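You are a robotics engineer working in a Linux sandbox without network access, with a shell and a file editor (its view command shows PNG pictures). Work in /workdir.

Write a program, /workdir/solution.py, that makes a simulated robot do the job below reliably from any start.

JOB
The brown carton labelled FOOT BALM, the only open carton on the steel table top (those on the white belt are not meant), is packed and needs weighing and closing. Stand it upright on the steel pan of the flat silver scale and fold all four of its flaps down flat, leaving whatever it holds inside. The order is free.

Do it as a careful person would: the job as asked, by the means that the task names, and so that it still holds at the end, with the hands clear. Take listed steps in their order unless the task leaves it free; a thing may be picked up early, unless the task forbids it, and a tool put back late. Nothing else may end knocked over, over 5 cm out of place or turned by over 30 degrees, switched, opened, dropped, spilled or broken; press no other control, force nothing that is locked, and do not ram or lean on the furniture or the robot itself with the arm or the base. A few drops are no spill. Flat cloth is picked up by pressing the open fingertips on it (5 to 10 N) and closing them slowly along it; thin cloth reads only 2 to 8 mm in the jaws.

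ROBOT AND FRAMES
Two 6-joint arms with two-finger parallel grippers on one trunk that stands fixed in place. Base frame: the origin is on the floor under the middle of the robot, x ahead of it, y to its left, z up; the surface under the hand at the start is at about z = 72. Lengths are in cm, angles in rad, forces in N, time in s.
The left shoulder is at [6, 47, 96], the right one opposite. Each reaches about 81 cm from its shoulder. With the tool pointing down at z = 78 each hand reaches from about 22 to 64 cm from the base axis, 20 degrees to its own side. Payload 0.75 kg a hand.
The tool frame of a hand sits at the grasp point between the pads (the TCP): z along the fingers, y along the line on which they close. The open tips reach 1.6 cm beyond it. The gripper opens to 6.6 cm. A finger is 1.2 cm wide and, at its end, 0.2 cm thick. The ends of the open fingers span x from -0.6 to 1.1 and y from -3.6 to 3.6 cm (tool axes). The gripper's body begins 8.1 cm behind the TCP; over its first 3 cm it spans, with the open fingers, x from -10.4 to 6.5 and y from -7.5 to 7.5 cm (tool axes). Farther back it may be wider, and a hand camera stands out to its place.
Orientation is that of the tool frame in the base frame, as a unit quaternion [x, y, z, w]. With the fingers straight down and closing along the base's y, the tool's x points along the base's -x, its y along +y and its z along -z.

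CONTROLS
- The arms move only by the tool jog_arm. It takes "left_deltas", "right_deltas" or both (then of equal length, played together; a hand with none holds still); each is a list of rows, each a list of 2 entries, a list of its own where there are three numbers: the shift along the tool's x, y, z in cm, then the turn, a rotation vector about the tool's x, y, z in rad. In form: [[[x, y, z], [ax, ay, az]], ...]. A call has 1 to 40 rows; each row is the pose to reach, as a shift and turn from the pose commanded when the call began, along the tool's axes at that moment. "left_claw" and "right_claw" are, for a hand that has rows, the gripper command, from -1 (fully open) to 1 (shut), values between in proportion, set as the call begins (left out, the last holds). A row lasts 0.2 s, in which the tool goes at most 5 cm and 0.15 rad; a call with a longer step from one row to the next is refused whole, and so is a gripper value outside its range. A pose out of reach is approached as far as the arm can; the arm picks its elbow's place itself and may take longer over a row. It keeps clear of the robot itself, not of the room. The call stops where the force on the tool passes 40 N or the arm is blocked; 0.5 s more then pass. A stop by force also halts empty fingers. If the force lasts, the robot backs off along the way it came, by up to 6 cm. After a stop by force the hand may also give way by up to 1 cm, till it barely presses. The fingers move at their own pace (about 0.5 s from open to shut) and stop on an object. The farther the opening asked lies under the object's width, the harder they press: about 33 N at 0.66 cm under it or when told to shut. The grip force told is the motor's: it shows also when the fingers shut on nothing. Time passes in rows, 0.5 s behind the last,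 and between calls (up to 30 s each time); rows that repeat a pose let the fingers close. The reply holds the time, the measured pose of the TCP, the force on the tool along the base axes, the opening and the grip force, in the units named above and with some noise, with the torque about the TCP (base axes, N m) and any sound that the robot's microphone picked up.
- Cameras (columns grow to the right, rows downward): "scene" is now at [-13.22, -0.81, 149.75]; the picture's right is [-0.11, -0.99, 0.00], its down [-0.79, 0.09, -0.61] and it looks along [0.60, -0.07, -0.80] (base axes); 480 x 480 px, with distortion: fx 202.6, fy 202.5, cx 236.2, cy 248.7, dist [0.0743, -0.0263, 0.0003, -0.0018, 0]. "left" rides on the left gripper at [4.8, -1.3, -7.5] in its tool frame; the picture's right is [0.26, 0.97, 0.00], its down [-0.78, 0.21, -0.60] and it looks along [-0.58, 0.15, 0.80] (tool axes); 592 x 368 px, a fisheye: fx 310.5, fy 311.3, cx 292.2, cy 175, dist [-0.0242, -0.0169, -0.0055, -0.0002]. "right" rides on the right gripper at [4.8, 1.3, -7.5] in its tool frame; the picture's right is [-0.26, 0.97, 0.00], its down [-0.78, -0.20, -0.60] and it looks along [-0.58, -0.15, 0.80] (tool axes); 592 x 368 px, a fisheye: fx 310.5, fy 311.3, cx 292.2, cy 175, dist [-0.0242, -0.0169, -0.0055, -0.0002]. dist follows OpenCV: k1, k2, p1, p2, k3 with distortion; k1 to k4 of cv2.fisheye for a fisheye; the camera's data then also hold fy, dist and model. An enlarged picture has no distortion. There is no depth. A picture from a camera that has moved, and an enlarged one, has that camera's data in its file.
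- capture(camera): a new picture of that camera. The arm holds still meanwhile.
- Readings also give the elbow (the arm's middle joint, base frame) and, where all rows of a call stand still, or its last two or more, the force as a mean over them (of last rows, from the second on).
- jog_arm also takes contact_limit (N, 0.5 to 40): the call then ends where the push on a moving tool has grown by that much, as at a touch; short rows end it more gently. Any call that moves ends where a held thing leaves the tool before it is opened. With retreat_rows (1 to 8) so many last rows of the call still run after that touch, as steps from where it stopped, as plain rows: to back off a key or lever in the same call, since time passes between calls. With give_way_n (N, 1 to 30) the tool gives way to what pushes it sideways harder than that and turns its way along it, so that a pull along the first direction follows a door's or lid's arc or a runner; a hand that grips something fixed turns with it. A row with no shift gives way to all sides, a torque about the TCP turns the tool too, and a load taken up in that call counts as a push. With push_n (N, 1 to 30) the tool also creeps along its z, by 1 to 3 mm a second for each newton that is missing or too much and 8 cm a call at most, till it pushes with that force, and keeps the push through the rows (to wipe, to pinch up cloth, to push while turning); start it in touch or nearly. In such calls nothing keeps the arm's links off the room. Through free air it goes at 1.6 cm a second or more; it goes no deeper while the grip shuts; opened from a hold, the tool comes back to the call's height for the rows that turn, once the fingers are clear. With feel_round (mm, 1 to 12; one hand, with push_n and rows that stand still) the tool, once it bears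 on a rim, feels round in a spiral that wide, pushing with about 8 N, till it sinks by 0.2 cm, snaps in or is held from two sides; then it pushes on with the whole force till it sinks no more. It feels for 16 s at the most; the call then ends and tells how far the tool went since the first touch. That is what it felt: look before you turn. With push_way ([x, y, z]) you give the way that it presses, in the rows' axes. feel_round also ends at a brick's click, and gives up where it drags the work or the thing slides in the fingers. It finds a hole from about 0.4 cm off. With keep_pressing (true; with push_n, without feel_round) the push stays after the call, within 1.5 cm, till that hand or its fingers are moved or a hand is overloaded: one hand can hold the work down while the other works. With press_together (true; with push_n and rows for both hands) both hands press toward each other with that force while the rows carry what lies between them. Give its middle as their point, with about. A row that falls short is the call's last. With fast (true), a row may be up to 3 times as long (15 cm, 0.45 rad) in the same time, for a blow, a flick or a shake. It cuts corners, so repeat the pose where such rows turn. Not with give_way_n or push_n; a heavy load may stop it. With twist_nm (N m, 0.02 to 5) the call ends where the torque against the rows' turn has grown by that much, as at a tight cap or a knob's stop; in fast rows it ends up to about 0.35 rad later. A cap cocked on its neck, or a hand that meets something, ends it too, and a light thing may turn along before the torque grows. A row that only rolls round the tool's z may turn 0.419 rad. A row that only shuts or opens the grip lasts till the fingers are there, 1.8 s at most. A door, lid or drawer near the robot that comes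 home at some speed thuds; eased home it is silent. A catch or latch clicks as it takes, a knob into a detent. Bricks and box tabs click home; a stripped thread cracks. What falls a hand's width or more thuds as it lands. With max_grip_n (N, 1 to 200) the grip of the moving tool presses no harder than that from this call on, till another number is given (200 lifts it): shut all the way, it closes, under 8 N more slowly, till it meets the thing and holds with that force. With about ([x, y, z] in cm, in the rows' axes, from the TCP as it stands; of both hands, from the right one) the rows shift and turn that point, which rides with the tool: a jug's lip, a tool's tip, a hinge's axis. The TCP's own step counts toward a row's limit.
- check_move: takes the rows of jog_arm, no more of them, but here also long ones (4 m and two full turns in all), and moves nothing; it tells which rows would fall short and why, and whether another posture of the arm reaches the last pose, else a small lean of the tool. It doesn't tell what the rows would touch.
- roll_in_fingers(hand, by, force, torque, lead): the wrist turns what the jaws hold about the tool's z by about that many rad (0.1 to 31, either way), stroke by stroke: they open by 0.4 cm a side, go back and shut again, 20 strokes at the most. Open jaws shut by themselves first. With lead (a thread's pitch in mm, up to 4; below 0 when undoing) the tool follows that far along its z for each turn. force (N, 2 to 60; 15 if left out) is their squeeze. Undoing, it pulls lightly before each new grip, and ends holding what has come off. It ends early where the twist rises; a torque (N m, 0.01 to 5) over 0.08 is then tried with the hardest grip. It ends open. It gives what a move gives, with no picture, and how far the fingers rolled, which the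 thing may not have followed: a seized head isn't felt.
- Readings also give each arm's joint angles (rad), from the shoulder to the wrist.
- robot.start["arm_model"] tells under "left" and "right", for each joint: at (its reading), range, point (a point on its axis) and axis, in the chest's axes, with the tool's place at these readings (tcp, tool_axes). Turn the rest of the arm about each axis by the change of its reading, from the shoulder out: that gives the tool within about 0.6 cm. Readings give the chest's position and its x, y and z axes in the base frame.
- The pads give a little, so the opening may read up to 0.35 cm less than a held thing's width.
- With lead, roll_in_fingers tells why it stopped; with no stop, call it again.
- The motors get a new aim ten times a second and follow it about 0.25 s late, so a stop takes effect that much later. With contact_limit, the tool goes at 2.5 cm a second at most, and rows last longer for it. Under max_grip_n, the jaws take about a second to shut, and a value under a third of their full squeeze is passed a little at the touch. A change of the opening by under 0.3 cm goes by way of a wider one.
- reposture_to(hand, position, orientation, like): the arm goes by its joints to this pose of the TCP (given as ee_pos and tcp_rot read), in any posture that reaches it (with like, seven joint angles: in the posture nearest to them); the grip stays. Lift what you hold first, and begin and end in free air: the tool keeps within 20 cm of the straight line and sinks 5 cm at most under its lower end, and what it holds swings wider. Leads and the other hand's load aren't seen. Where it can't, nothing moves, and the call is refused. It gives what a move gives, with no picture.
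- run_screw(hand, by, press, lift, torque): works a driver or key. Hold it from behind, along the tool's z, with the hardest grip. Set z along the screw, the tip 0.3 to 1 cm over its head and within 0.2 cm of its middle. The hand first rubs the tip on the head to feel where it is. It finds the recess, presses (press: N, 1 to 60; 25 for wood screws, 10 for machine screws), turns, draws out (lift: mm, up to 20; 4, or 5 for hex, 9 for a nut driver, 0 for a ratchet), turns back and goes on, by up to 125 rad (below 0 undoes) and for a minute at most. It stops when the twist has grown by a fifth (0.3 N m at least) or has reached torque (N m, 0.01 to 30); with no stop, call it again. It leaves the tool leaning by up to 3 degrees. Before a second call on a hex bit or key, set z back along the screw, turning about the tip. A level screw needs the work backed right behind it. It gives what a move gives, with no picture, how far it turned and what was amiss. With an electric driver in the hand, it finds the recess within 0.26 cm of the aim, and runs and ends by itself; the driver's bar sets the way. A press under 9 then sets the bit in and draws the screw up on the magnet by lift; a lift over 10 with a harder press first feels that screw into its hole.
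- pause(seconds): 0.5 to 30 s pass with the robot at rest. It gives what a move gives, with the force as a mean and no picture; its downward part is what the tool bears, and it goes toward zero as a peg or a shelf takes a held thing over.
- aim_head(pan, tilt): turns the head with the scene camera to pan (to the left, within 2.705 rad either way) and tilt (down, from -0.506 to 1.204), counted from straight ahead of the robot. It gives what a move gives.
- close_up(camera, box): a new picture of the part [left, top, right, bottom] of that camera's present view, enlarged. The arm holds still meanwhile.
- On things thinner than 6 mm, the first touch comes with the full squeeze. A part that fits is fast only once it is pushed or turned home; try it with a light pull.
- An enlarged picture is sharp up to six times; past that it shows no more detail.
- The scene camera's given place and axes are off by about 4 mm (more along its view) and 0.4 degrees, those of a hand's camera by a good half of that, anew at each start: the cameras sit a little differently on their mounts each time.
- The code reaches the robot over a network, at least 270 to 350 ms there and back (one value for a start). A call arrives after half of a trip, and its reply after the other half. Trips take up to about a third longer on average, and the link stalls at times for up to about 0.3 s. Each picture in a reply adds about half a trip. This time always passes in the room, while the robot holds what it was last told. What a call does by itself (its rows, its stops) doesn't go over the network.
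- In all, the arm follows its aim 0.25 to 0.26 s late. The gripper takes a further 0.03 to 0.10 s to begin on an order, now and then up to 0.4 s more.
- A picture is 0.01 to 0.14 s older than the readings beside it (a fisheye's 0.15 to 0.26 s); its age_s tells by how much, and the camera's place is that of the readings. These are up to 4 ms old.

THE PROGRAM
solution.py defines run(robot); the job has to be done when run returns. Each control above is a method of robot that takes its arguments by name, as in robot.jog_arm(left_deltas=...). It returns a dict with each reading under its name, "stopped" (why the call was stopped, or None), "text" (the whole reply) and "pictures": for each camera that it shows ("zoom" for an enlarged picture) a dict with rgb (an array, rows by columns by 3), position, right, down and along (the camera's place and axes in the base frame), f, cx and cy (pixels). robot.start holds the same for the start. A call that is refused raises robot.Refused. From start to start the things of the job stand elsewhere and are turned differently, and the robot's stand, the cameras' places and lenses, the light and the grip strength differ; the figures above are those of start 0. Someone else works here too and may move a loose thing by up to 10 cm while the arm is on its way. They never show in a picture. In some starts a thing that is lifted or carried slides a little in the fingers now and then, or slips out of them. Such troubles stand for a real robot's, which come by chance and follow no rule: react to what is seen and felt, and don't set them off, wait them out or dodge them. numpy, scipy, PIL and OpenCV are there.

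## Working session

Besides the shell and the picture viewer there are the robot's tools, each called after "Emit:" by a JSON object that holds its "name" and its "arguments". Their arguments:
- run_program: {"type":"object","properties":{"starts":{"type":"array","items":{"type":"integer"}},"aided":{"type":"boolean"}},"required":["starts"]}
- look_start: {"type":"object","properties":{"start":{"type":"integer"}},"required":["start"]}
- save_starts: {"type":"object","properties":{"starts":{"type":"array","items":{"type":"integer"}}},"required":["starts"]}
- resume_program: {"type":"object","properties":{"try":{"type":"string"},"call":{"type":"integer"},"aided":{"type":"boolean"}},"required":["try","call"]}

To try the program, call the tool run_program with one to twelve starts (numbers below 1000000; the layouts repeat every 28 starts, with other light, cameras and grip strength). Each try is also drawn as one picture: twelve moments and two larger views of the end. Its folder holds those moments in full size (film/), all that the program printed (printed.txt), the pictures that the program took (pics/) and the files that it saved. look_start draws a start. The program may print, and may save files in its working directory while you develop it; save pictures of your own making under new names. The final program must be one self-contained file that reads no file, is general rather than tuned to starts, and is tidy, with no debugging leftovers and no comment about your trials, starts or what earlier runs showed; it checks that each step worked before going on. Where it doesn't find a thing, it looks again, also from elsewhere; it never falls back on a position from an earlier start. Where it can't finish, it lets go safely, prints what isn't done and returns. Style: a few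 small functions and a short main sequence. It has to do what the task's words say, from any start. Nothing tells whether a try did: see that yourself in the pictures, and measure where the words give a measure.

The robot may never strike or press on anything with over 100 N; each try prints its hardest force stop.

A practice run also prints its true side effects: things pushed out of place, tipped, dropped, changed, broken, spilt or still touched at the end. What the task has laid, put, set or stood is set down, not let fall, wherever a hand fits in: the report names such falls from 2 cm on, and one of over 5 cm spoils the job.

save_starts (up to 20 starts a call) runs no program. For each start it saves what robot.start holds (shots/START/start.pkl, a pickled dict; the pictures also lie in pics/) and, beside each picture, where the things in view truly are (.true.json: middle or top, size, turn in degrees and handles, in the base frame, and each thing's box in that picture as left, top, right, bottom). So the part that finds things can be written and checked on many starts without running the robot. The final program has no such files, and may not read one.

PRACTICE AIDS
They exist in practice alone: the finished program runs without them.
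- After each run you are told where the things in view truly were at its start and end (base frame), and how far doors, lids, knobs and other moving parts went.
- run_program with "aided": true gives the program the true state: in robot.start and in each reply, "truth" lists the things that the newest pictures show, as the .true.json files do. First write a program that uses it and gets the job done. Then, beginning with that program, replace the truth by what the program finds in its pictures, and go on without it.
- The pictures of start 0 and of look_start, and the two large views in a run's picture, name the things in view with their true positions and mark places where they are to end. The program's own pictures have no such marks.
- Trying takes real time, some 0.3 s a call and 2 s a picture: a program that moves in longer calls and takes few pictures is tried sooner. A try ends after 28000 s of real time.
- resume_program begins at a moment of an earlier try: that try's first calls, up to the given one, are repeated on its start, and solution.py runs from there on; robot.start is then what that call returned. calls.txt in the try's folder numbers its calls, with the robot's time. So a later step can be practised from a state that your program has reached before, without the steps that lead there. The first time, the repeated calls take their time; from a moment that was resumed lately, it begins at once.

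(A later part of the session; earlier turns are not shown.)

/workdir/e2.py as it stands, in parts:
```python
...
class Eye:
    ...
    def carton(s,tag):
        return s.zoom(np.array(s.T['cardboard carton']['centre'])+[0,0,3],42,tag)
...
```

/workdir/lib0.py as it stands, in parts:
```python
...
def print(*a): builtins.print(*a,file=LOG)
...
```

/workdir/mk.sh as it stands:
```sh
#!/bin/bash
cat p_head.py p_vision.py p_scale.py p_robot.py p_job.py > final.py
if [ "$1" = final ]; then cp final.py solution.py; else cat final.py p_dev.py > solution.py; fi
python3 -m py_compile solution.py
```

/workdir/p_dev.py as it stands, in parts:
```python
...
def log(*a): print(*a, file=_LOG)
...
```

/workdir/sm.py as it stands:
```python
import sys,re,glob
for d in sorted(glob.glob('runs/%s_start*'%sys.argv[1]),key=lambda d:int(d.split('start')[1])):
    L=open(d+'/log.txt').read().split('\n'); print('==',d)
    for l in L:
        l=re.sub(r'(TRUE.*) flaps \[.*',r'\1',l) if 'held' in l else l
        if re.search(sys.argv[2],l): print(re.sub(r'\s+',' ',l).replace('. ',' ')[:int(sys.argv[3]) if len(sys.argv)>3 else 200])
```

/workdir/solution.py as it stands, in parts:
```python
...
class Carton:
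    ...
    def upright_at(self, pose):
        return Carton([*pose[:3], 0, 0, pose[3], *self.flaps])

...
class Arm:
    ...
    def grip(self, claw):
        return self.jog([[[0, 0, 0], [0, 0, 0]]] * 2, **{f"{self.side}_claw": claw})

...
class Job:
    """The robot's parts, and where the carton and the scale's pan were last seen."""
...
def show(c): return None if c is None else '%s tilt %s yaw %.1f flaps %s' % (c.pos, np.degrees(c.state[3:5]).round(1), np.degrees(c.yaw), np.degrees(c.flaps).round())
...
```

Emit:
{"name": "run_program", "arguments": {"starts": [37,38,43,44,47,49,54,55], "aided": true}}

```text
start 37: the program ran to its end; ended at 150 s after 74 calls; force stops 0; side effects: none; picture: runs/012_start37/film.png
truly, at the start (base frame, cm): cardboard carton middle [35.1, -4.0, 77.7], turned -159.0 degrees; check scale pan top [39.8, -27.0, 73.8], turned -90.0 degrees; left carton flap middle [43.8, -0.7, 86.5], turned to 0.0 degrees (shut 90.0, open 0.0); right carton flap middle [26.0, -7.5, 86.5], turned to -7.0 degrees (shut 90.0, open 0.0); front carton flap middle [32.4, 3.0, 86.8], turned to -10.0 degrees (shut 90.0, open 0.0); back carton flap middle [37.6, -10.7, 86.8], turned to -4.0 degrees (shut 90.0, open 0.0); tube cap middle [40.3, 1.3, 74.5], turned -69.0 degrees; check scale middle [38.0, -27.0, 72.9], turned -90.0 degrees; foot balm tube middle [32.9, -1.5, 73.6], turned -69.0 degrees; tube cap middle [29.9, -9.3, 74.5], turned 111.0 degrees; foot balm tube middle [37.3, -6.5, 73.6], turned 111.0 degrees; check scale tare button middle [28.1, -34.1, 73.9], slid to -0.0 (shut 0.0, open 0.2); tube cap middle [56.2, -27.6, 74.0], turned -89.0 degrees; body cream tube middle [62.4, -21.0, 73.0], turned -87.0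 degrees; body cream tube middle [64.1, -27.5, 73.0], turned -89.0 degrees; body cream tube middle [62.4, -34.0, 73.0], turned -94.0 degrees
truly, at the end (base frame, cm): cardboard carton middle [39.6, -27.1, 79.5], turned -90.0 degrees; left carton flap middle [39.6, -21.1, 84.9], turned to 90.1 degrees (shut 90.0, open 0.0); right carton flap middle [39.6, -33.1, 84.9], turned to 90.1 degrees (shut 90.0, open 0.0); front carton flap middle [36.0, -27.1, 85.3], turned to 90.3 degrees (shut 90.0, open 0.0); back carton flap middle [43.2, -27.1, 85.3], turned to 90.4 degrees (shut 90.0, open 0.0); check scale tare button middle [28.1, -34.1, 73.9], slid to -0.0 (shut 0.0, open 0.2); tube cap middle [42.7, -33.8, 76.3], turned -180.0 degrees; foot balm tube middle [36.5, -28.4, 75.4], turned 0.0 degrees; foot balm tube middle [42.7, -25.9, 75.4], turned -180.0 degrees; check scale middle [38.0, -27.0, 72.9], turned -90.0 degrees; tube cap middle [36.5, -20.4, 76.3], turned 0.0 degrees; tube cap middle [48.8, 57.9, 75.5], turned 90.0 degrees; rubber stamp middle [42.0, -68.0, 75.9], turned -85.0 degrees; lot card middle [28.5, -71.0, 72.1], turned -90.0 degrees; carton belt button middle [58.0, -59.5, 79.1], slid to -0.0 (shut 0.0, open 0.4); hand cream tube middle [56.8, 57.9, 75.3], turned 90.0 degrees
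truly, parts that move: left carton flap turns from 90 (shut) to 0 (open) degrees: 0 at the start, 0 to 90.3 on the way, 90.1 at the end; right carton flap turns from 90 (shut) to 0 (open) degrees: -7 at the start, -7 to 90.1 on the way, 90.1 at the end; front carton flap turns from 90 (shut) to 0 (open) degrees: -10 at the start, -10.5 to 90.5 on the way, 90.3 at the end; back carton flap turns from 90 (shut) to 0 (open) degrees: -4 at the start, -5 to 90.5 on the way, 90.4 at the end; check scale tare button slides from 0 (shut) to 2 (open) mm: -0 at the start, -0 to -0 on the way, -0 at the end; carton belt button slides from 0 (shut) to 4 (open) mm: -0 at the start, -0 to -0 on the way, -0 at the end
The carton stands on the scale with its four flaps folded down.

start 38: the program ran to its end; ended at 221 s after 108 calls; force stops 0; side effects: none; picture: runs/012_start38/film.png
truly, at the start (base frame, cm): cardboard carton middle [41.1, 19.7, 77.7], turned -46.0 degrees; check scale pan top [44.8, -17.0, 73.8], turned -90.0 degrees; left carton flap middle [34.6, 26.4, 86.5], turned to 0.0 degrees (shut 90.0, open 0.0); right carton flap middle [47.9, 12.7, 86.5], turned to -7.0 degrees (shut 90.0, open 0.0); front carton flap middle [35.7, 14.4, 86.8], turned to -10.0 degrees (shut 90.0, open 0.0); back carton flap middle [46.2, 24.7, 86.8], turned to -4.0 degrees (shut 90.0, open 0.0); foot balm tube middle [39.7, 16.7, 73.6], turned 44.0 degrees; check scale middle [43.0, -17.0, 72.9], turned -90.0 degrees; tube cap middle [48.0, 17.1, 74.5], turned -136.0 degrees; foot balm tube middle [42.5, 22.7, 73.6], turned -136.0 degrees; check scale tare button middle [33.1, -24.1, 73.9], slid to -0.0 (shut 0.0, open 0.2); tube cap middle [61.2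, -17.6, 74.0], turned -89.0 degrees; body cream tube middle [67.4, -11.0, 73.0], turned -87.0 degrees
truly, at the end (base frame, cm): cardboard carton middle [44.9, -16.9, 79.5], turned 90.0 degrees; check scale pan top [44.8, -17.0, 73.8], turned -90.0 degrees; left carton flap middle [44.9, -22.9, 84.8], turned to 92.1 degrees (shut 90.0, open 0.0); right carton flap middle [44.8, -10.9, 84.7], turned to 94.2 degrees (shut 90.0, open 0.0); front carton flap middle [48.5, -16.9, 85.3], turned to 90.3 degrees (shut 90.0, open 0.0); back carton flap middle [41.3, -16.9, 85.3], turned to 90.5 degrees (shut 90.0, open 0.0); lot card middle [33.5, -61.0, 72.1], turned -90.0 degrees; check scale tare button middle [33.1, -24.1, 73.9], slid to -0.0 (shut 0.0, open 0.2); rubber stamp middle [47.0, -58.0, 75.9], turned -85.0 degrees; foot balm tube middle [41.8, -18.2, 75.4], turned 0.0 degrees; ink pad middle [46.0, -69.5, 72.8], turned -90.0 degrees
truly, parts that move: left carton flap turns from 90 (shut) to 0 (open) degrees: 0 at the start, 0 to 92.5 on the way, 92.1 at the end; right carton flap turns from 90 (shut) to 0 (open) degrees: -7 at the start, -7 to 94.5 on the way, 94.2 at the end; front carton flap turns from 90 (shut) to 0 (open) degrees: -10 at the start, -10 to 90.6 on the way, 90.3 at the end; back carton flap turns from 90 (shut) to 0 (open) degrees: -4 at the start, -4 to 90.6 on the way, 90.5 at the end; check scale tare button slides from 0 (shut) to 2 (open) mm: -0 at the start, -0 to -0 on the way, -0 at the end; carton belt button slides from 0 (shut) to 4 (open) mm: -0 at the start, -0 to -0 on the way, -0 at the end
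The carton stands on the scale with its four flaps folded down.

start 43: the program ran to its end; ended at 201 s after 101 calls; force stops 0; side effects: none; picture: runs/012_start43/film.png
truly, at the start (base frame, cm): cardboard carton middle [41.8, 10.8, 77.7], turned 167.0 degrees; check scale pan top [39.8, -22.0, 73.8], turned -90.0 degrees; left carton flap middle [50.9, 8.7, 86.5], turned to 0.0 degrees (shut 90.0, open 0.0); right carton flap middle [32.3, 12.9, 86.5], turned to -7.0 degrees (shut 90.0, open 0.0); front carton flap middle [43.4, 18.1, 86.8], turned to -10.0 degrees (shut 90.0, open 0.0); back carton flap middle [40.2, 3.8, 86.8], turned to -4.0 degrees (shut 90.0, open 0.0); tube cap middle [34.6, 9.2, 74.5], turned 77.0 degrees; foot balm tube middle [42.3, 7.5, 73.6], turned 77.0 degrees; check scale middle [38.0, -22.0, 72.9], turned -90.0 degrees; foot balm tube middle [41.3, 14.1, 73.6], turned -103.0 degrees; tube cap middle [49.0, 12.4, 74.5], turned -103.0 degrees; check scale tare button middle [28.1, -29.1, 73.9], slid to -0.0 (shut 0.0, open 0.2); tube cap middle [56.2, -22.6, 74.0], turned -89.0 degrees; body cream tube middle [62.4, -16.0, 73.0], turned -87.0 degrees; taped carton middle [70.0, 0.0, 77.8], turned -95.0 degrees; body cream tube middle [64.1, -22.5, 73.0], turned -89.0 degrees
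truly, at the end (base frame, cm): cardboard carton middle [39.5, -21.6, 79.5], turned -90.0 degrees; check scale pan top [39.8, -22.0, 73.8], turned -90.0 degrees; left carton flap middle [39.4, -15.6, 84.9], turned to 91.3 degrees (shut 90.0, open 0.0); right carton flap middle [39.5, -27.6, 84.8], turned to 91.9 degrees (shut 90.0, open 0.0); front carton flap middle [35.9, -21.7, 85.3], turned to 90.4 degrees (shut 90.0, open 0.0); back carton flap middle [43.1, -21.6, 85.3], turned to 90.3 degrees (shut 90.0, open 0.0); check scale tare button middle [28.1, -29.1, 73.9], slid to -0.0 (shut 0.0, open 0.2); tube cap middle [42.7, -28.4, 76.3], turned -180.0 degrees; rubber stamp middle [42.0, -63.0, 75.9], turned -85.0 degrees; foot balm tube middle [36.4, -22.9, 75.4], turned 0.0 degrees; lot card middle [28.5, -66.0, 72.1], turned -90.0 degrees; foot balm tube middle [42.6, -20.5, 75.4], turned -180.0 degrees; check scale middle [38.0, -22.0, 72.9], turned -90.0 degrees; tube cap middle [48.8, 62.9, 75.5], turned 90.0 degrees; tube cap middle [36.4, -14.9, 76.3], turned 0.0 degrees
truly, parts that move: left carton flap turns from 90 (shut) to 0 (open) degrees: 0 at the start, 0 to 91.6 on the way, 91.3 at the end; right carton flap turns from 90 (shut) to 0 (open) degrees: -7 at the start, -7 to 92.3 on the way, 91.9 at the end; front carton flap turns from 90 (shut) to 0 (open) degrees: -10 at the start, -10 to 90.6 on the way, 90.4 at the end; back carton flap turns from 90 (shut) to 0 (open) degrees: -4 at the start, -6.5 to 90.6 on the way, 90.3 at the end; check scale tare button slides from 0 (shut) to 2 (open) mm: -0 at the start, -0 to -0 on the way, -0 at the end; carton belt button slides from 0 (shut) to 4 (open) mm: -0 at the start, -0 to -0 on the way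, -0 at the end; tray belt button slides from 0 (shut) to 4 (open) mm: -0 at the start, -0 to -0 on the way, -0 at the end
The carton stands on the scale with its four flaps folded down.

start 44: the program ran to its end; ended at 214 s after 107 calls; force stops 0; side effects: none; picture: runs/012_start44/film.png
truly, at the start (base frame, cm): cardboard carton middle [40.0, 10.9, 77.7], turned -88.0 degrees; check scale pan top [39.8, -17.0, 73.8], turned -90.0 degrees; left carton flap middle [39.7, 20.2, 86.5], turned to 0.0 degrees (shut 90.0, open 0.0); right carton flap middle [40.3, 1.1, 86.5], turned to -7.0 degrees (shut 90.0, open 0.0); front carton flap middle [32.5, 10.7, 86.8], turned to -10.0 degrees (shut 90.0, open 0.0); back carton flap middle [47.2, 11.1, 86.8], turned to -4.0 degrees (shut 90.0, open 0.0); tube cap middle [43.3, 4.3, 74.5], turned -178.0 degrees; foot balm tube middle [36.9, 9.6, 73.6], turned 2.0 degrees; tube cap middle [36.7, 17.5, 74.5], turned 2.0 degrees; check scale middle [38.0, -17.0, 72.9], turned -90.0 degrees; foot balm tube middle [43.1, 12.2, 73.6], turned -178.0 degrees; check scale tare button middle [28.1, -24.1, 73.9], slid to -0.0 (shut 0.0, open 0.2)
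truly, at the end (base frame, cm): cardboard carton middle [39.9, -16.8, 79.5], turned 90.0 degrees; check scale pan top [39.8, -17.0, 73.8], turned -90.0 degrees; left carton flap middle [39.9, -22.8, 84.9], turned to 91.0 degrees (shut 90.0, open 0.0); right carton flap middle [39.9, -10.8, 84.8], turned to 92.7 degrees (shut 90.0, open 0.0); front carton flap middle [43.5, -16.8, 85.3], turned to 90.3 degrees (shut 90.0, open 0.0); back carton flap middle [36.3, -16.8, 85.3], turned to 90.4 degrees (shut 90.0, open 0.0); rubber stamp middle [42.0, -58.0, 75.9], turned -85.0 degrees; lot card middle [28.5, -61.0, 72.1], turned -90.0 degrees; check scale tare button middle [28.1, -24.1, 73.9], slid to -0.0 (shut 0.0, open 0.2); tube cap middle [43.0, -23.6, 76.3], turned 180.0 degrees; carton belt button middle [58.0, -49.5, 79.1], slid to -0.0 (shut 0.0, open 0.4); foot balm tube middle [36.7, -18.0, 75.4], turned 0.0 degrees; ink pad middle [41.0, -69.5, 72.8], turned -90.0 degrees; foot balm tube middle [43.0, -15.7, 75.4], turned 180.0 degrees; check scale middle [38.0, -17.0, 72.9], turned -90.0 degrees
truly, parts that move: left carton flap turns from 90 (shut) to 0 (open) degrees: 0 at the start, 0 to 91.3 on the way, 91 at the end; right carton flap turns from 90 (shut) to 0 (open) degrees: -7 at the start, -7 to 93 on the way, 92.7 at the end; front carton flap turns from 90 (shut) to 0 (open) degrees: -10 at the start, -10 to 90.6 on the way, 90.3 at the end; back carton flap turns from 90 (shut) to 0 (open) degrees: -4 at the start, -8.6 to 90.5 on the way, 90.4 at the end; check scale tare button slides from 0 (shut) to 2 (open) mm: -0 at the start, -0 to -0 on the way, -0 at the end; carton belt button slides from 0 (shut) to 4 (open) mm: -0 at the start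, -0 to -0 on the way, -0 at the end; tray belt button slides from 0 (shut) to 4 (open) mm: -0 at the start, -0 to -0 on the way, -0 at the end
The carton stands on the scale with its four flaps folded down.

start 47: the program ran to its end; ended at 210 s after 102 calls; force stops 0; side effects: none; picture: runs/012_start47/film.png
truly, at the start (base frame, cm): cardboard carton middle [32.3, 8.3, 77.7], turned -32.0 degrees; check scale pan top [34.8, -22.0, 73.8], turned -90.0 degrees; left carton flap middle [24.3, 13.2, 86.5], turned to 0.0 degrees (shut 90.0, open 0.0); right carton flap middle [40.6, 3.2, 86.5], turned to -7.0 degrees (shut 90.0, open 0.0); front carton flap middle [28.4, 1.9, 86.8], turned to -10.0 degrees (shut 90.0, open 0.0); back carton flap middle [36.1, 14.4, 86.8], turned to -4.0 degrees (shut 90.0, open 0.0); check scale middle [33.0, -22.0, 72.9], turned -90.0 degrees; foot balm tube middle [31.7, 5.0, 73.6], turned 58.0 degrees; tube cap middle [39.6, 7.4, 74.5], turned -122.0 degrees; check scale tare button middle [23.1, -29.1, 73.9], slid to -0.0 (shut 0.0, open 0.2); tube cap middle [51.2, -22.6, 74.0], turned -89.0 degrees; tube cap middle [25.0, 9.2, 74.5], turned 58.0 degrees; foot balm tube middle [32.9, 11.6, 73.6], turned -122.0 degrees; body cream tube middle [57.4, -16.0, 73.0], turned -87.0 degrees; body cream tube middle [59.1, -22.5, 73.0], turned -89.0 degrees; taped carton middle [65.0, 0.0, 77.8], turned -95.0 degrees
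truly, at the end (base frame, cm): cardboard carton middle [35.2, -22.0, 79.5], turned -90.0 degrees; check scale pan top [34.8, -22.0, 73.8], turned -90.0 degrees; left carton flap middle [35.2, -16.0, 84.9], turned to 91.1 degrees (shut 90.0, open 0.0); right carton flap middle [35.2, -28.0, 84.8], turned to 91.9 degrees (shut 90.0, open 0.0); front carton flap middle [31.6, -22.0, 85.3], turned to 90.4 degrees (shut 90.0, open 0.0); back carton flap middle [38.8, -22.1, 85.3], turned to 90.3 degrees (shut 90.0, open 0.0); tube cap middle [38.3, -28.7, 76.3], turned 180.0 degrees; check scale tare button middle [23.1, -29.1, 73.9], slid to -0.0 (shut 0.0, open 0.2); rubber stamp middle [37.0, -63.0, 75.9], turned -85.0 degrees; carton belt button middle [53.0, -54.5, 79.1], slid to -0.0 (shut 0.0, open 0.4); foot balm tube middle [32.1, -23.2, 75.4], turned 1.0 degrees; foot balm tube middle [38.3, -20.7, 75.4], turned 180.0 degrees; tray belt button middle [53.0, -60.5, 79.1], slid to -0.0 (shut 0.0, open 0.4); check scale middle [33.0, -22.0, 72.9], turned -90.0 degrees; lot card middle [23.5, -66.0, 72.1], turned -90.0 degrees; tube cap middle [43.8, 62.9, 75.5], turned 90.0 degrees
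truly, parts that move: left carton flap turns from 90 (shut) to 0 (open) degrees: 0 at the start, 0 to 91.3 on the way, 91.1 at the end; right carton flap turns from 90 (shut) to 0 (open) degrees: -7 at the start, -7 to 92.3 on the way, 91.9 at the end; front carton flap turns from 90 (shut) to 0 (open) degrees: -10 at the start, -10 to 90.6 on the way, 90.4 at the end; back carton flap turns from 90 (shut) to 0 (open) degrees: -4 at the start, -4 to 90.5 on the way, 90.3 at the end; check scale tare button slides from 0 (shut) to 2 (open) mm: -0 at the start, -0 to -0 on the way, -0 at the end; carton belt button slides from 0 (shut) to 4 (open) mm: -0 at the start, -0 to -0 on the way, -0 at the end; tray belt button slides from 0 (shut) to 4 (open) mm: -0 at the start, -0 to -0 on the way, -0 at the end; tube belt button slides from 0 (shut) to 4 (open) mm: -0 at the start, -0 to -0 on the way, -0 at the end
The carton stands on the scale with its four flaps folded down.

start 49: the program ran to its end; ended at 243 s after 118 calls; force stops 0; side effects: none; picture: runs/012_start49/film.png
truly, at the start (base frame, cm): cardboard carton middle [39.4, 9.1, 77.7], turned 166.0 degrees; check scale pan top [34.8, -27.0, 73.8], turned -90.0 degrees; left carton flap middle [48.5, 6.9, 86.5], turned to 0.0 degrees (shut 90.0, open 0.0); right carton flap middle [29.9, 11.4, 86.5], turned to -7.0 degrees (shut 90.0, open 0.0); front carton flap middle [41.2, 16.4, 86.8], turned to -10.0 degrees (shut 90.0, open 0.0); back carton flap middle [37.7, 2.1, 86.8], turned to -4.0 degrees (shut 90.0, open 0.0); tube cap middle [32.1, 7.7, 74.5], turned 76.0 degrees; foot balm tube middle [39.8, 5.8, 73.6], turned 76.0 degrees; check scale middle [33.0,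 -27.0, 72.9], turned -90.0 degrees; foot balm tube middle [39.0, 12.4, 73.6], turned -104.0 degrees; tube cap middle [46.7, 10.5, 74.5], turned -104.0 degrees; tube cap middle [51.2, -27.6, 74.0], turned -89.0 degrees; taped carton middle [65.0, -5.0, 77.8], turned -95.0 degrees; body cream tube middle [57.4, -21.0, 73.0], turned -87.0 degrees; check scale tare button middle [23.1, -34.1, 73.9], slid to -0.0 (shut 0.0, open 0.2); body cream tube middle [59.1, -27.5, 73.0], turned -89.0 degrees
truly, at the end (base frame, cm): cardboard carton middle [35.4, -27.0, 79.5], turned -90.0 degrees; check scale pan top [34.8, -27.0, 73.8], turned -90.0 degrees; left carton flap middle [35.4, -21.0, 84.9], turned to 90.2 degrees (shut 90.0, open 0.0); right carton flap middle [35.3, -33.0, 84.8], turned to 92.2 degrees (shut 90.0, open 0.0); front carton flap middle [31.8, -27.0, 85.3], turned to 90.4 degrees (shut 90.0, open 0.0); back carton flap middle [39.0, -27.0, 85.3], turned to 90.3 degrees (shut 90.0, open 0.0); tube cap middle [38.2, -34.2, 76.3], turned 178.0 degrees; check scale tare button middle [23.1, -34.1, 73.9], slid to -0.0 (shut 0.0, open 0.2); foot balm tube middle [32.4, -28.1, 75.4], turned 0.0 degrees; foot balm tube middle [38.5, -26.3, 75.4], turned 178.0 degrees; check scale middle [33.0, -27.0, 72.9], turned -90.0 degrees; tube cap middle [43.8, 57.9, 75.5], turned 90.0 degrees; tube cap middle [32.3, -20.2, 76.3], turned 0.0 degrees; carton belt button middle [53.0, -59.5, 79.1], slid to -0.0 (shut 0.0, open 0.4); rubber stamp middle [37.0, -68.0, 75.9], turned -85.0 degrees; hand cream tube middle [51.7, 57.9, 75.3], turned 90.0 degrees
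truly, parts that move: left carton flap turns from 90 (shut) to 0 (open) degrees: 0 at the start, 0 to 90.5 on the way, 90.2 at the end; right carton flap turns from 90 (shut) to 0 (open) degrees: -7 at the start, -7 to 92.6 on the way, 92.2 at the end; front carton flap turns from 90 (shut) to 0 (open) degrees: -10 at the start, -10 to 90.6 on the way, 90.4 at the end; back carton flap turns from 90 (shut) to 0 (open) degrees: -4 at the start, -4 to 90.6 on the way, 90.3 at the end; check scale tare button slides from 0 (shut) to 2 (open) mm: -0 at the start, -0 to -0 on the way, -0 at the end; carton belt button slides from 0 (shut) to 4 (open) mm: -0 at the start, -0 to -0 on the way, -0 at the end
The carton stands on the scale with its four flaps folded down.

start 54: the program ran to its end; ended at 198 s after 100 calls; force stops 0; side effects: none; picture: runs/012_start54/film.png
truly, at the start (base frame, cm): cardboard carton middle [33.3, 18.3, 77.7], turned -35.0 degrees; check scale pan top [34.8, -17.0, 73.8], turned -90.0 degrees; left carton flap middle [25.7, 23.7, 86.5], turned to 0.0 degrees (shut 90.0, open 0.0); right carton flap middle [41.3, 12.6, 86.5], turned to -7.0 degrees (shut 90.0, open 0.0); front carton flap middle [28.9, 12.2, 86.8], turned to -10.0 degrees (shut 90.0, open 0.0); back carton flap middle [37.5, 24.2, 86.8], turned to -4.0 degrees (shut 90.0, open 0.0); foot balm tube middle [32.5, 15.1, 73.6], turned 55.0 degrees; tube cap middle [26.0, 19.7, 74.5], turned 55.0 degrees; tube cap middle [40.6, 16.9, 74.5], turned -125.0 degrees; check scale middle [33.0, -17.0, 72.9], turned -90.0 degrees; foot balm tube middle [34.1, 21.5, 73.6], turned -125.0 degrees; check scale tare button middle [23.1, -24.1, 73.9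], slid to -0.0 (shut 0.0, open 0.2); tube cap middle [51.2, -17.6, 74.0], turned -89.0 degrees; body cream tube middle [57.4, -11.0, 73.0], turned -87.0 degrees; taped carton middle [65.0, 5.0, 77.8], turned -95.0 degrees; body cream tube middle [59.1, -17.5, 73.0], turned -89.0 degrees
truly, at the end (base frame, cm): cardboard carton middle [34.8, -16.7, 79.5], turned -89.0 degrees; check scale pan top [34.8, -17.0, 73.8], turned -90.0 degrees; left carton flap middle [34.8, -10.7, 84.9], turned to 90.4 degrees (shut 90.0, open 0.0); right carton flap middle [34.9, -22.7, 84.9], turned to 90.7 degrees (shut 90.0, open 0.0); front carton flap middle [31.2, -16.7, 85.3], turned to 90.3 degrees (shut 90.0, open 0.0); back carton flap middle [38.4, -16.7, 85.3], turned to 90.4 degrees (shut 90.0, open 0.0); rubber stamp middle [37.0, -58.0, 75.9], turned -85.0 degrees; carton belt button middle [53.0, -49.5, 79.1], slid to -0.0 (shut 0.0, open 0.4); lot card middle [23.5, -61.0, 72.1], turned -90.0 degrees; tube cap middle [37.6, -24.2, 76.3], turned 176.0 degrees; tray belt button middle [53.0, -55.5, 79.1], slid to -0.0 (shut 0.0, open 0.4); check scale tare button middle [23.1, -24.1, 73.9], slid to -0.0 (shut 0.0, open 0.2); tube belt button middle [53.0, -61.5, 79.1], slid to -0.0 (shut 0.0, open 0.4); ink pad middle [36.0, -69.5, 72.8], turned -90.0 degrees; foot balm tube middle [31.7, -17.9, 75.4], turned 2.0 degrees; foot balm tube middle [38.1, -16.3, 75.4], turned 176.0 degrees
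truly, parts that move: left carton flap turns from 90 (shut) to 0 (open) degrees: 0 at the start, 0 to 90.8 on the way, 90.4 at the end; right carton flap turns from 90 (shut) to 0 (open) degrees: -7 at the start, -7 to 91 on the way, 90.7 at the end; front carton flap turns from 90 (shut) to 0 (open) degrees: -10 at the start, -10.1 to 90.6 on the way, 90.3 at the end; back carton flap turns from 90 (shut) to 0 (open) degrees: -4 at the start, -4.1 to 90.5 on the way, 90.4 at the end; check scale tare button slides from 0 (shut) to 2 (open) mm: -0 at the start, -0 to -0 on the way, -0 at the end; belt speed switch turns from -40 (shut) to 40 (open) degrees: -40 at the start, -40 to -40 on the way, -40 at the end; carton belt button slides from 0 (shut) to 4 (open) mm: -0 at the start, -0 to -0 on the way, -0 at the end; tray belt button slides from 0 (shut) to 4 (open) mm: -0 at the start, -0 to -0 on the way, -0 at the end
The carton stands on the scale with its four flaps folded down.

start 55: the program ran to its end; ended at 221 s after 113 calls; force stops 0; side effects: none; picture: runs/012_start55/film.png
truly, at the start (base frame, cm): cardboard carton middle [36.9, 16.0, 77.7], turned 33.0 degrees; check scale pan top [34.8, -27.0, 73.8], turned -90.0 degrees; left carton flap middle [29.0, 10.9, 86.5], turned to 0.0 degrees (shut 90.0, open 0.0); right carton flap middle [45.1, 21.3, 86.5], turned to -7.0 degrees (shut 90.0, open 0.0); front carton flap middle [41.0, 9.7, 86.8], turned to -10.0 degrees (shut 90.0, open 0.0); back carton flap middle [33.0, 22.0, 86.8], turned to -4.0 degrees (shut 90.0, open 0.0); tube cap middle [32.9, 9.8, 74.5], turned 123.0 degrees; tube cap middle [43.8, 57.9, 75.5], turned 90.0 degrees; hand cream tube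 middle [51.7, 57.9, 75.3], turned 90.0 degrees; tube cap middle [40.9, 22.2, 74.5], turned -57.0 degrees; foot balm tube middle [39.6, 14.1, 73.6], turned 123.0 degrees; hand cream tube middle [50.1, 63.0, 74.6], turned -90.0 degrees; foot balm tube middle [34.2, 17.9, 73.6], turned -57.0 degrees; tube cap middle [43.9, 68.1, 75.5], turned 90.0 degrees; carrier tray middle [51.0, 63.0, 73.9], turned -90.0 degrees; tube cap middle [58.0, 63.0, 75.6], turned -90.0 degrees
truly, at the end (base frame, cm): cardboard carton middle [35.2, -27.0, 79.5], turned 90.0 degrees; left carton flap middle [35.2, -33.0, 84.7], turned to 93.6 degrees (shut 90.0, open 0.0); right carton flap middle [35.2, -21.0, 84.9], turned to 90.6 degrees (shut 90.0, open 0.0); front carton flap middle [38.8, -27.0, 85.3], turned to 90.4 degrees (shut 90.0, open 0.0); back carton flap middle [31.6, -27.0, 85.3], turned to 90.3 degrees (shut 90.0, open 0.0); tube cap middle [38.3, -33.8, 76.3], turned 178.0 degrees; check scale tare button middle [23.1, -34.1, 73.9], slid to -0.0 (shut 0.0, open 0.2); foot balm tube middle [38.5, -25.9, 75.4], turned 178.0 degrees; check scale middle [33.0, -27.0, 72.9], turned -90.0 degrees; tube cap middle [43.8, 57.9, 75.5], turned 90.0 degrees; rubber stamp middle [37.0, -68.0, 75.9], turned -85.0 degrees; hand cream tube middle [51.7, 57.9, 75.3], turned 90.0 degrees; lot card middle [23.5, -71.0, 72.1], turned -90.0 degrees; tube cap middle [43.9, 68.1, 75.5], turned 90.0 degrees; tube cap middle [51.2, -27.6, 74.0], turned -89.0 degrees; hand cream tube middle [50.1, 63.0, 74.6], turned -90.0 degrees
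truly, parts that move: left carton flap turns from 90 (shut) to 0 (open) degrees: 0 at the start, 0 to 93.9 on the way, 93.6 at the end; right carton flap turns from 90 (shut) to 0 (open) degrees: -7 at the start, -7 to 91 on the way, 90.6 at the end; front carton flap turns from 90 (shut) to 0 (open) degrees: -10 at the start, -10 to 90.6 on the way, 90.4 at the end; back carton flap turns from 90 (shut) to 0 (open) degrees: -4 at the start, -9 to 90.5 on the way, 90.3 at the end; check scale tare button slides from 0 (shut) to 2 (open) mm: -0 at the start, -0 to -0 on the way, -0 at the end; carton belt button slides from 0 (shut) to 4 (open) mm: -0 at the start, -0 to -0 on the way, -0 at the end
The carton stands on the scale with its four flaps folded down.
```

```bash
cd /workdir && python3 sm.py 012 "False|^plan" 170 | head -60; python3 - <<'E'
import glob,re
for d in sorted(glob.glob('/workdir/runs/01[012]_start*')):
    L=open(d+'/log.txt').read().split('\n')
    cl=[float(re.search(r'clarity (\S+)',l).group(1)) for l in L if l.startswith('carton')]
    st=[float(re.search(r'clarity (\S+)',l).group(1)) for l in L if l.startswith('still')]
    h=[l for l in L if 'held' in l]
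    hc=[float(re.search(r'clarity (\S+)',l).group(1)) for l in h]
    bite=[float(re.search(r'off \[(.*?)\]',l).group(1).split()[2]) for l in h]
    tilt=[float(re.search(r'TRUE.*tilt (\S+)',l).group(1)) for l in h]
    foot=[float(re.search(r'TRUE.*foot (\S+)',l).group(1)) for l in h]
    m=[float(l.split()[1]) for l in L if 'match' in l]
    print(d[-13:], 'carton min %.2f still %.2f held %.2f bite %.1f tilt %.0f foot %.1f-%.1f match %.2f-%.2f'%(min(cl),min(st),min(hc),min(bite),max(tilt),min(foot),max(foot),min(m),max(m)), [l for l in L if l.startswith('align')])
E
```

```text
== runs/012_start37
plan right 3 [ 40 -27 73.8] tilt [0 0.] yaw 90.0 flaps [ -1 -11 -7 -4.]
== runs/012_start38
plan left 1 [37.8 2.8 72 ] tilt [0 0.] yaw 0.0 flaps [-2 -9 -7 -5.]
plan right 3 [ 45.8 -19.2 73.8] tilt [0 0.] yaw -90.0 flaps [-1 -7 -7 -3.]
== runs/012_start43
plan left 3 [33 0 72.] tilt [0 0.] yaw 180.0 flaps [ -7 -4 -2 -11.]
plan right 1 [ 40.2 -22.4 73.8] tilt [0 0.] yaw 270.0 flaps [-8 -4 1 -8.]
== runs/012_start44
plan left 1 [33 5 72.] tilt [0 0.] yaw 0.0 flaps [ 0 -11 -7 -3.]
plan right 3 [ 39.6 -17 73.8] tilt [0 0.] yaw -90.0 flaps [ 1 -4 -8 -5.]
== runs/012_start47
plan right 3 [ 35.6 -22 73.8] tilt [0 0.] yaw -90.0 flaps [ -9 -5 -1 -11.]
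== runs/012_start49
plan left 3 [33 0 72.] tilt [0 0.] yaw 180.0 flaps [ -7 -5 -3 -11.]
plan right 1 [ 35.4 -27.2 73.8] tilt [0 0.] yaw 270.0 flaps [-8 -5 -2 -7.]
== runs/012_start54
plan left 3 [33 5.2 72 ] tilt [0 0.] yaw 180.0 flaps [ -1 -11 -4 -1.]
plan right 1 [ 35 -16.8 73.8] tilt [0 0.] yaw 90.9 flaps [ -3 -10 -3 -3.]
== runs/012_start55
plan left 1 [33 0 72.] tilt [0 0.] yaw 0.0 flaps [-12 -6 1 -11.]
plan right 3 [ 35.6 -28.2 73.8] tilt [0 0.] yaw 90.0 flaps [-12 -10 -0 -11.]
s/010_start14 carton min 0.65 still 0.63 held 0.59 bite 1.9 tilt 2 foot 75.8-76.5 match 0.37-0.57 ['align [-1.21  1.55]']
s/010_start17 carton min 0.59 still 0.59 held 0.56 bite 1.1 tilt 4 foot 74.9-76.0 match 0.44-0.58 ['align [-1.51  1.1 ]']
s/010_start18 carton min 0.59 still 0.59 held 0.50 bite 1.1 tilt 2 foot 74.5-75.8 match 0.41-0.62 ['align [-0.11 -0.23]']
s/010_start20 carton min 0.65 still 0.67 held 0.58 bite 1.2 tilt 4 foot 74.4-76.2 match 0.42-0.55 ['align [0.53 0.24]']
s/010_start23 carton min 0.63 still 0.63 held 0.52 bite 1.5 tilt 3 foot 74.9-75.8 match 0.33-0.42 ['align [0.4 0.8]']
s/010_start24 carton min 0.64 still 0.61 held 0.56 bite 2.0 tilt 3 foot 74.7-76.0 match 0.32-0.36 ['align [-0.24 -1.42]']
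ns/011_start0 carton min 0.62 still 0.61 held 0.58 bite 0.9 tilt 4 foot 73.8-76.2 match 0.38-0.56 ['align [-0.49 -0.29]']
ns/011_start1 carton min 0.66 still 0.63 held 0.56 bite 1.4 tilt 2 foot 75.5-76.6 match 0.41-0.57 ['align [-0.64  1.4 ]']
ns/011_start3 carton min 0.64 still 0.58 held 0.55 bite 2.2 tilt 3 foot 75.5-76.4 match 0.43-0.53 ['align [ 0.46 -0.55]']
ns/011_start4 carton min 0.55 still 0.57 held 0.54 bite 1.4 tilt 2 foot 75.3-76.1 match 0.42-0.60 ['align [-0.05 -0.04]']
ns/011_start5 carton min 0.66 still 0.63 held 0.49 bite 0.9 tilt 3 foot 75.0-75.7 match 0.33-0.42 ['align [-0.36  0.63]']
ns/011_start6 carton min 0.59 still 0.60 held 0.54 bite 1.3 tilt 4 foot 75.3-76.4 match 0.41-0.58 ['align [-1.16  0.75]']
ns/011_start7 carton min 0.64 still 0.65 held 0.50 bite 0.8 tilt 9 foot 72.6-76.2 match 0.39-0.51 ['align [-0.41  1.72]']
ns/011_start8 carton min 0.63 still 0.57 held 0.45 bite 1.5 tilt 2 foot 75.4-75.8 match 0.43-0.55 ['align [-1.46  1.13]']
s/012_start37 carton min 0.65 still 0.65 held 0.59 bite 2.2 tilt 2 foot 75.3-76.0 match 0.38-0.52 ['align [0.23 0.39]']
s/012_start38 carton min 0.58 still 0.60 held 0.55 bite 1.5 tilt 4 foot 74.1-75.9 match 0.43-0.56 ['align [-1.9   1.53]']
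s/012_start43 carton min 0.63 still 0.64 held 0.56 bite 1.0 tilt 2 foot 75.0-76.1 match 0.38-0.61 ['align [-0.8  -0.55]']
s/012_start44 carton min 0.59 still 0.58 held 0.54 bite 1.9 tilt 5 foot 74.4-76.1 match 0.41-0.58 ['align [ 0.52 -0.89]']
s/012_start47 carton min 0.62 still 0.61 held 0.59 bite 2.0 tilt 3 foot 74.4-75.3 match 0.33-0.37 ['align [0.82 0.84]']
s/012_start49 carton min 0.58 still 0.61 held 0.57 bite 1.3 tilt 2 foot 75.5-76.4 match 0.35-0.38 ['align [0.92 0.18]']
s/012_start54 carton min 0.59 still 0.58 held 0.53 bite 1.7 tilt 3 foot 74.6-76.2 match 0.30-0.41 ['align [0.95 0.31]']
s/012_start55 carton min 0.62 still 0.63 held 0.48 bite 1.8 tilt 3 foot 74.8-76.3 match 0.32-0.38 ['align [-1.47  0.36]']
```

```bash
cd /workdir && for d in runs/00[89]_* runs/01[012]_*; do echo -n "$d: "; grep -E "match|^scale" $d/log.txt | awk '/^scale/{printf "| %s |", $0; next}{printf "%s ", $2}' | tr -s ' '; echo; done; ls shots | wc -l; cat t7.py | head -40
```

```text
runs/008_start12: 0.57 0.61 | scale [ 40. -21.4 73.8 0. ] [39.8, -22.0, 73.8] |0.53 0.55 | scale [ 40. -21.4 73.8 0. ] [39.8, -22.0, 73.8] |0.40 0.39 | scale [ 40. -21.4 73.8 0. ] [39.8, -22.0, 73.8] |
runs/008_start13: 0.53 0.59 | scale [ 45. -17.2 73.8 0. ] [44.8, -17.0, 73.8] |0.53 0.52 | scale [ 45. -17.2 73.8 0. ] [44.8, -17.0, 73.8] |0.37 0.42 | scale [ 45. -17.2 73.8 0. ] [44.8, -17.0, 73.8] |
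runs/008_start2: 0.32 0.37 | scale [ 35.2 -26.8 73.8 0. ] [34.8, -27.0, 73.8] |0.28 0.28 | scale [ 35.2 -26.8 73.8 0. ] [34.8, -27.0, 73.8] |
runs/009_start11: 0.55 0.58 | scale [ 40.2 -21.8 73.8 0.02] [39.8, -22.0, 73.8] |0.39 0.42 | scale [ 40.2 -21.8 73.8 0.02] [39.8, -22.0, 73.8] |
runs/009_start13: 0.52 0.58 | scale [ 44.8 -17.2 73.8 0. ] [44.8, -17.0, 73.8] |0.53 0.56 | scale [ 44.8 -17.2 73.8 0. ] [44.8, -17.0, 73.8] |0.37 0.41 | scale [ 44.8 -17.2 73.8 0. ] [44.8, -17.0, 73.8] |
runs/009_start22: 0.39 0.42 | scale [ 35.2 -16.4 73.8 0. ] [34.8, -17.0, 73.8] |0.40 0.43 | scale [ 35.2 -16.4 73.8 0. ] [34.8, -17.0, 73.8] |0.33 0.33 | scale [ 35.2 -16.4 73.8 0. ] [34.8, -17.0, 73.8] |0.28 0.29 | scale [ 35.2 -16.4 73.8 0. ] [34.8, -17.0, 73.8] |
runs/009_start25: 0.48 0.51 | scale [ 43.8 -16. 73.8 0. ] [44.8, -17.0, 73.8] |0.50 0.51 | scale [ 43.8 -16. 73.8 0. ] [44.8, -17.0, 73.8] |0.39 0.42 | scale [ 43.8 -16. 73.8 0. ] [44.8, -17.0, 73.8] |
runs/010_start14: 0.54 0.57 | scale [ 40.6 -17.8 73.8 0. ] [39.8, -17.0, 73.8] |0.55 0.55 0.37 0.37 
runs/010_start17: 0.54 0.58 | scale [ 40.8 -27.8 73.8 0. ] [39.8, -27.0, 73.8] |0.58 0.58 0.44 0.44 
runs/010_start18: 0.53 0.62 | scale [ 40.2 -22.4 73.8 0. ] [39.8, -22.0, 73.8] |0.55 0.55 0.41 0.41 
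runs/010_start20: 0.52 0.55 | scale [ 45.6 -21.4 73.8 0. ] [44.8, -22.0, 73.8] |0.53 0.53 0.42 0.42 
runs/010_start23: 0.39 0.42 | scale [ 35.8 -22.8 73.8 0. ] [34.8, -22.0, 73.8] |0.40 0.40 0.33 0.33 
runs/010_start24: 0.32 0.36 | scale [ 34.8 -27. 73.8 0. ] [34.8, -27.0, 73.8] |0.33 0.33 
runs/011_start0: 0.48 0.56 | scale [ 39.6 -26.6 73.8 0. ] [39.8, -27.0, 73.8] |0.51 0.51 0.38 0.38 
runs/011_start1: 0.55 0.57 | scale [ 45.8 -22.8 73.8 0. ] [44.8, -22.0, 73.8] |0.57 0.57 0.41 0.41 
runs/011_start3: 0.50 0.53 | scale [ 40.6 -22.6 73.8 0. ] [39.8, -22.0, 73.8] |0.53 0.53 0.43 0.43 
runs/011_start4: 0.60 0.60 | scale [ 45.2 -22.2 73.8 0. ] [44.8, -22.0, 73.8] |0.42 0.42 
runs/011_start5: 0.36 0.42 | scale [ 35.4 -27.8 73.8 0. ] [34.8, -27.0, 73.8] |0.33 0.33 
runs/011_start6: 0.54 0.58 | scale [ 40.6 -23.2 73.8 0. ] [39.8, -22.0, 73.8] |0.56 0.56 0.41 0.41 
runs/011_start7: 0.46 0.51 | scale [ 40.8 -18.2 73.8 -0.01] [39.8, -17.0, 73.8] |0.47 0.47 0.39 0.39 
runs/011_start8: 0.51 0.55 | scale [ 40. -27.8 73.8 0. ] [39.8, -27.0, 73.8] |0.43 0.43 
runs/012_start37: 0.49 0.52 | scale [ 40. -27. 73.8 0. ] [39.8, -27.0, 73.8] |0.38 0.38 
runs/012_start38: 0.54 0.56 | scale [ 45.8 -19.2 73.8 0. ] [44.8, -17.0, 73.8] |0.54 0.54 0.43 0.43 
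runs/012_start43: 0.59 0.61 | scale [ 40.2 -22.4 73.8 0. ] [39.8, -22.0, 73.8] |0.59 0.59 0.38 0.38 
runs/012_start44: 0.51 0.58 | scale [ 39.6 -17. 73.8 0. ] [39.8, -17.0, 73.8] |0.56 0.56 0.41 0.41 
runs/012_start47: 0.33 0.37 | scale [ 35.6 -22. 73.8 0. ] [34.8, -22.0, 73.8] |0.34 0.34 
runs/012_start49: 0.35 0.38 | scale [ 35.4 -27.2 73.8 0. ] [34.8, -27.0, 73.8] |0.36 0.36 0.36 0.36 
runs/012_start54: 0.36 0.41 | scale [ 35. -16.8 73.8 0.02] [34.8, -17.0, 73.8] |0.40 0.40 0.30 0.30 
runs/012_start55: 0.36 0.38 | scale [ 35.6 -28.2 73.8 0. ] [34.8, -27.0, 73.8] |0.37 0.37 0.32 0.32 
40
from tv import *
for run in sorted(glob.glob('runs/00[56]*'))[int(sys.argv[1])::2]:
  out=[]
  for f in sorted(glob.glob(run+'/d*.pkl'))[2:]:
    d=pickle.load(open(f,'rb')); t=true_carton(d['truth'])
    if t is None or not d['tag'].startswith(('start','fold','end')): continue
    pic=Picture(d['pic']); c=snap(pic,t,1.2,STANDING); m=[]
    for side in range(4):
        if side in SHORT and t.flaps[[1,3]].max()>.8: continue
        A=np.arange(-60,92 if side in LONG else 125,2.); L=np.array([likeness(pic,c.changed(6+side,np.radians(a))) for a in A]); near=abs(A-np.degrees(t.flaps[side]))<7
        m.append((L[near].max()-L[~near].max(),side,np.degrees(t.flaps[side]),A[~near][L[~near].argmax()]))
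    out.append('%s %.2f n%.0f (%.1f s%d %.0f>%.0f)'%(d['tag'][:7],clarity(pic,c),edge_evidence(pic,c)[1].sum(),*min(m)))
  print(run[9:],' | '.join(out))
```

```bash
cd /workdir && cat > p_inj.py <<'E'

# ---- fault injection (development only) ----
_I = dict(moved=False, legs=0, dropped=False)
_plan = Job.plan_carry
def _plan_inj(self):
    rng = _I.setdefault('rng', np.random.default_rng(int(abs(self.carton.pos[0] * 1000))))
    if not _I['moved']:
        _I['moved'] = True; _I['at'] = rng.integers(2, 5)
        a, r = rng.uniform(0, 6.28), rng.uniform(1.5, 8)
        self.carton = self.carton.upright_at(self.carton.pose + [r * np.cos(a), r * np.sin(a), 0, rng.uniform(-.3, .3)])
        log('INJECT belief', r, show(self.carton))
    return _plan(self)
Job.plan_carry = _plan_inj
_watch = Job.watch_held
def _watch_inj(self, arm, side):
    if arm.side == 'right':
        _I['legs'] += 1
        if _I['legs'] == _I['at']:
            log('INJECT drop'); arm.grip(0.6); arm.grip(1)
    return _watch(self, arm, side)
Job.watch_held = _watch_inj
E
./mk.sh && cat p_inj.py >> solution.py && python3 -m py_compile solution.py
```

```text
(no output)
```

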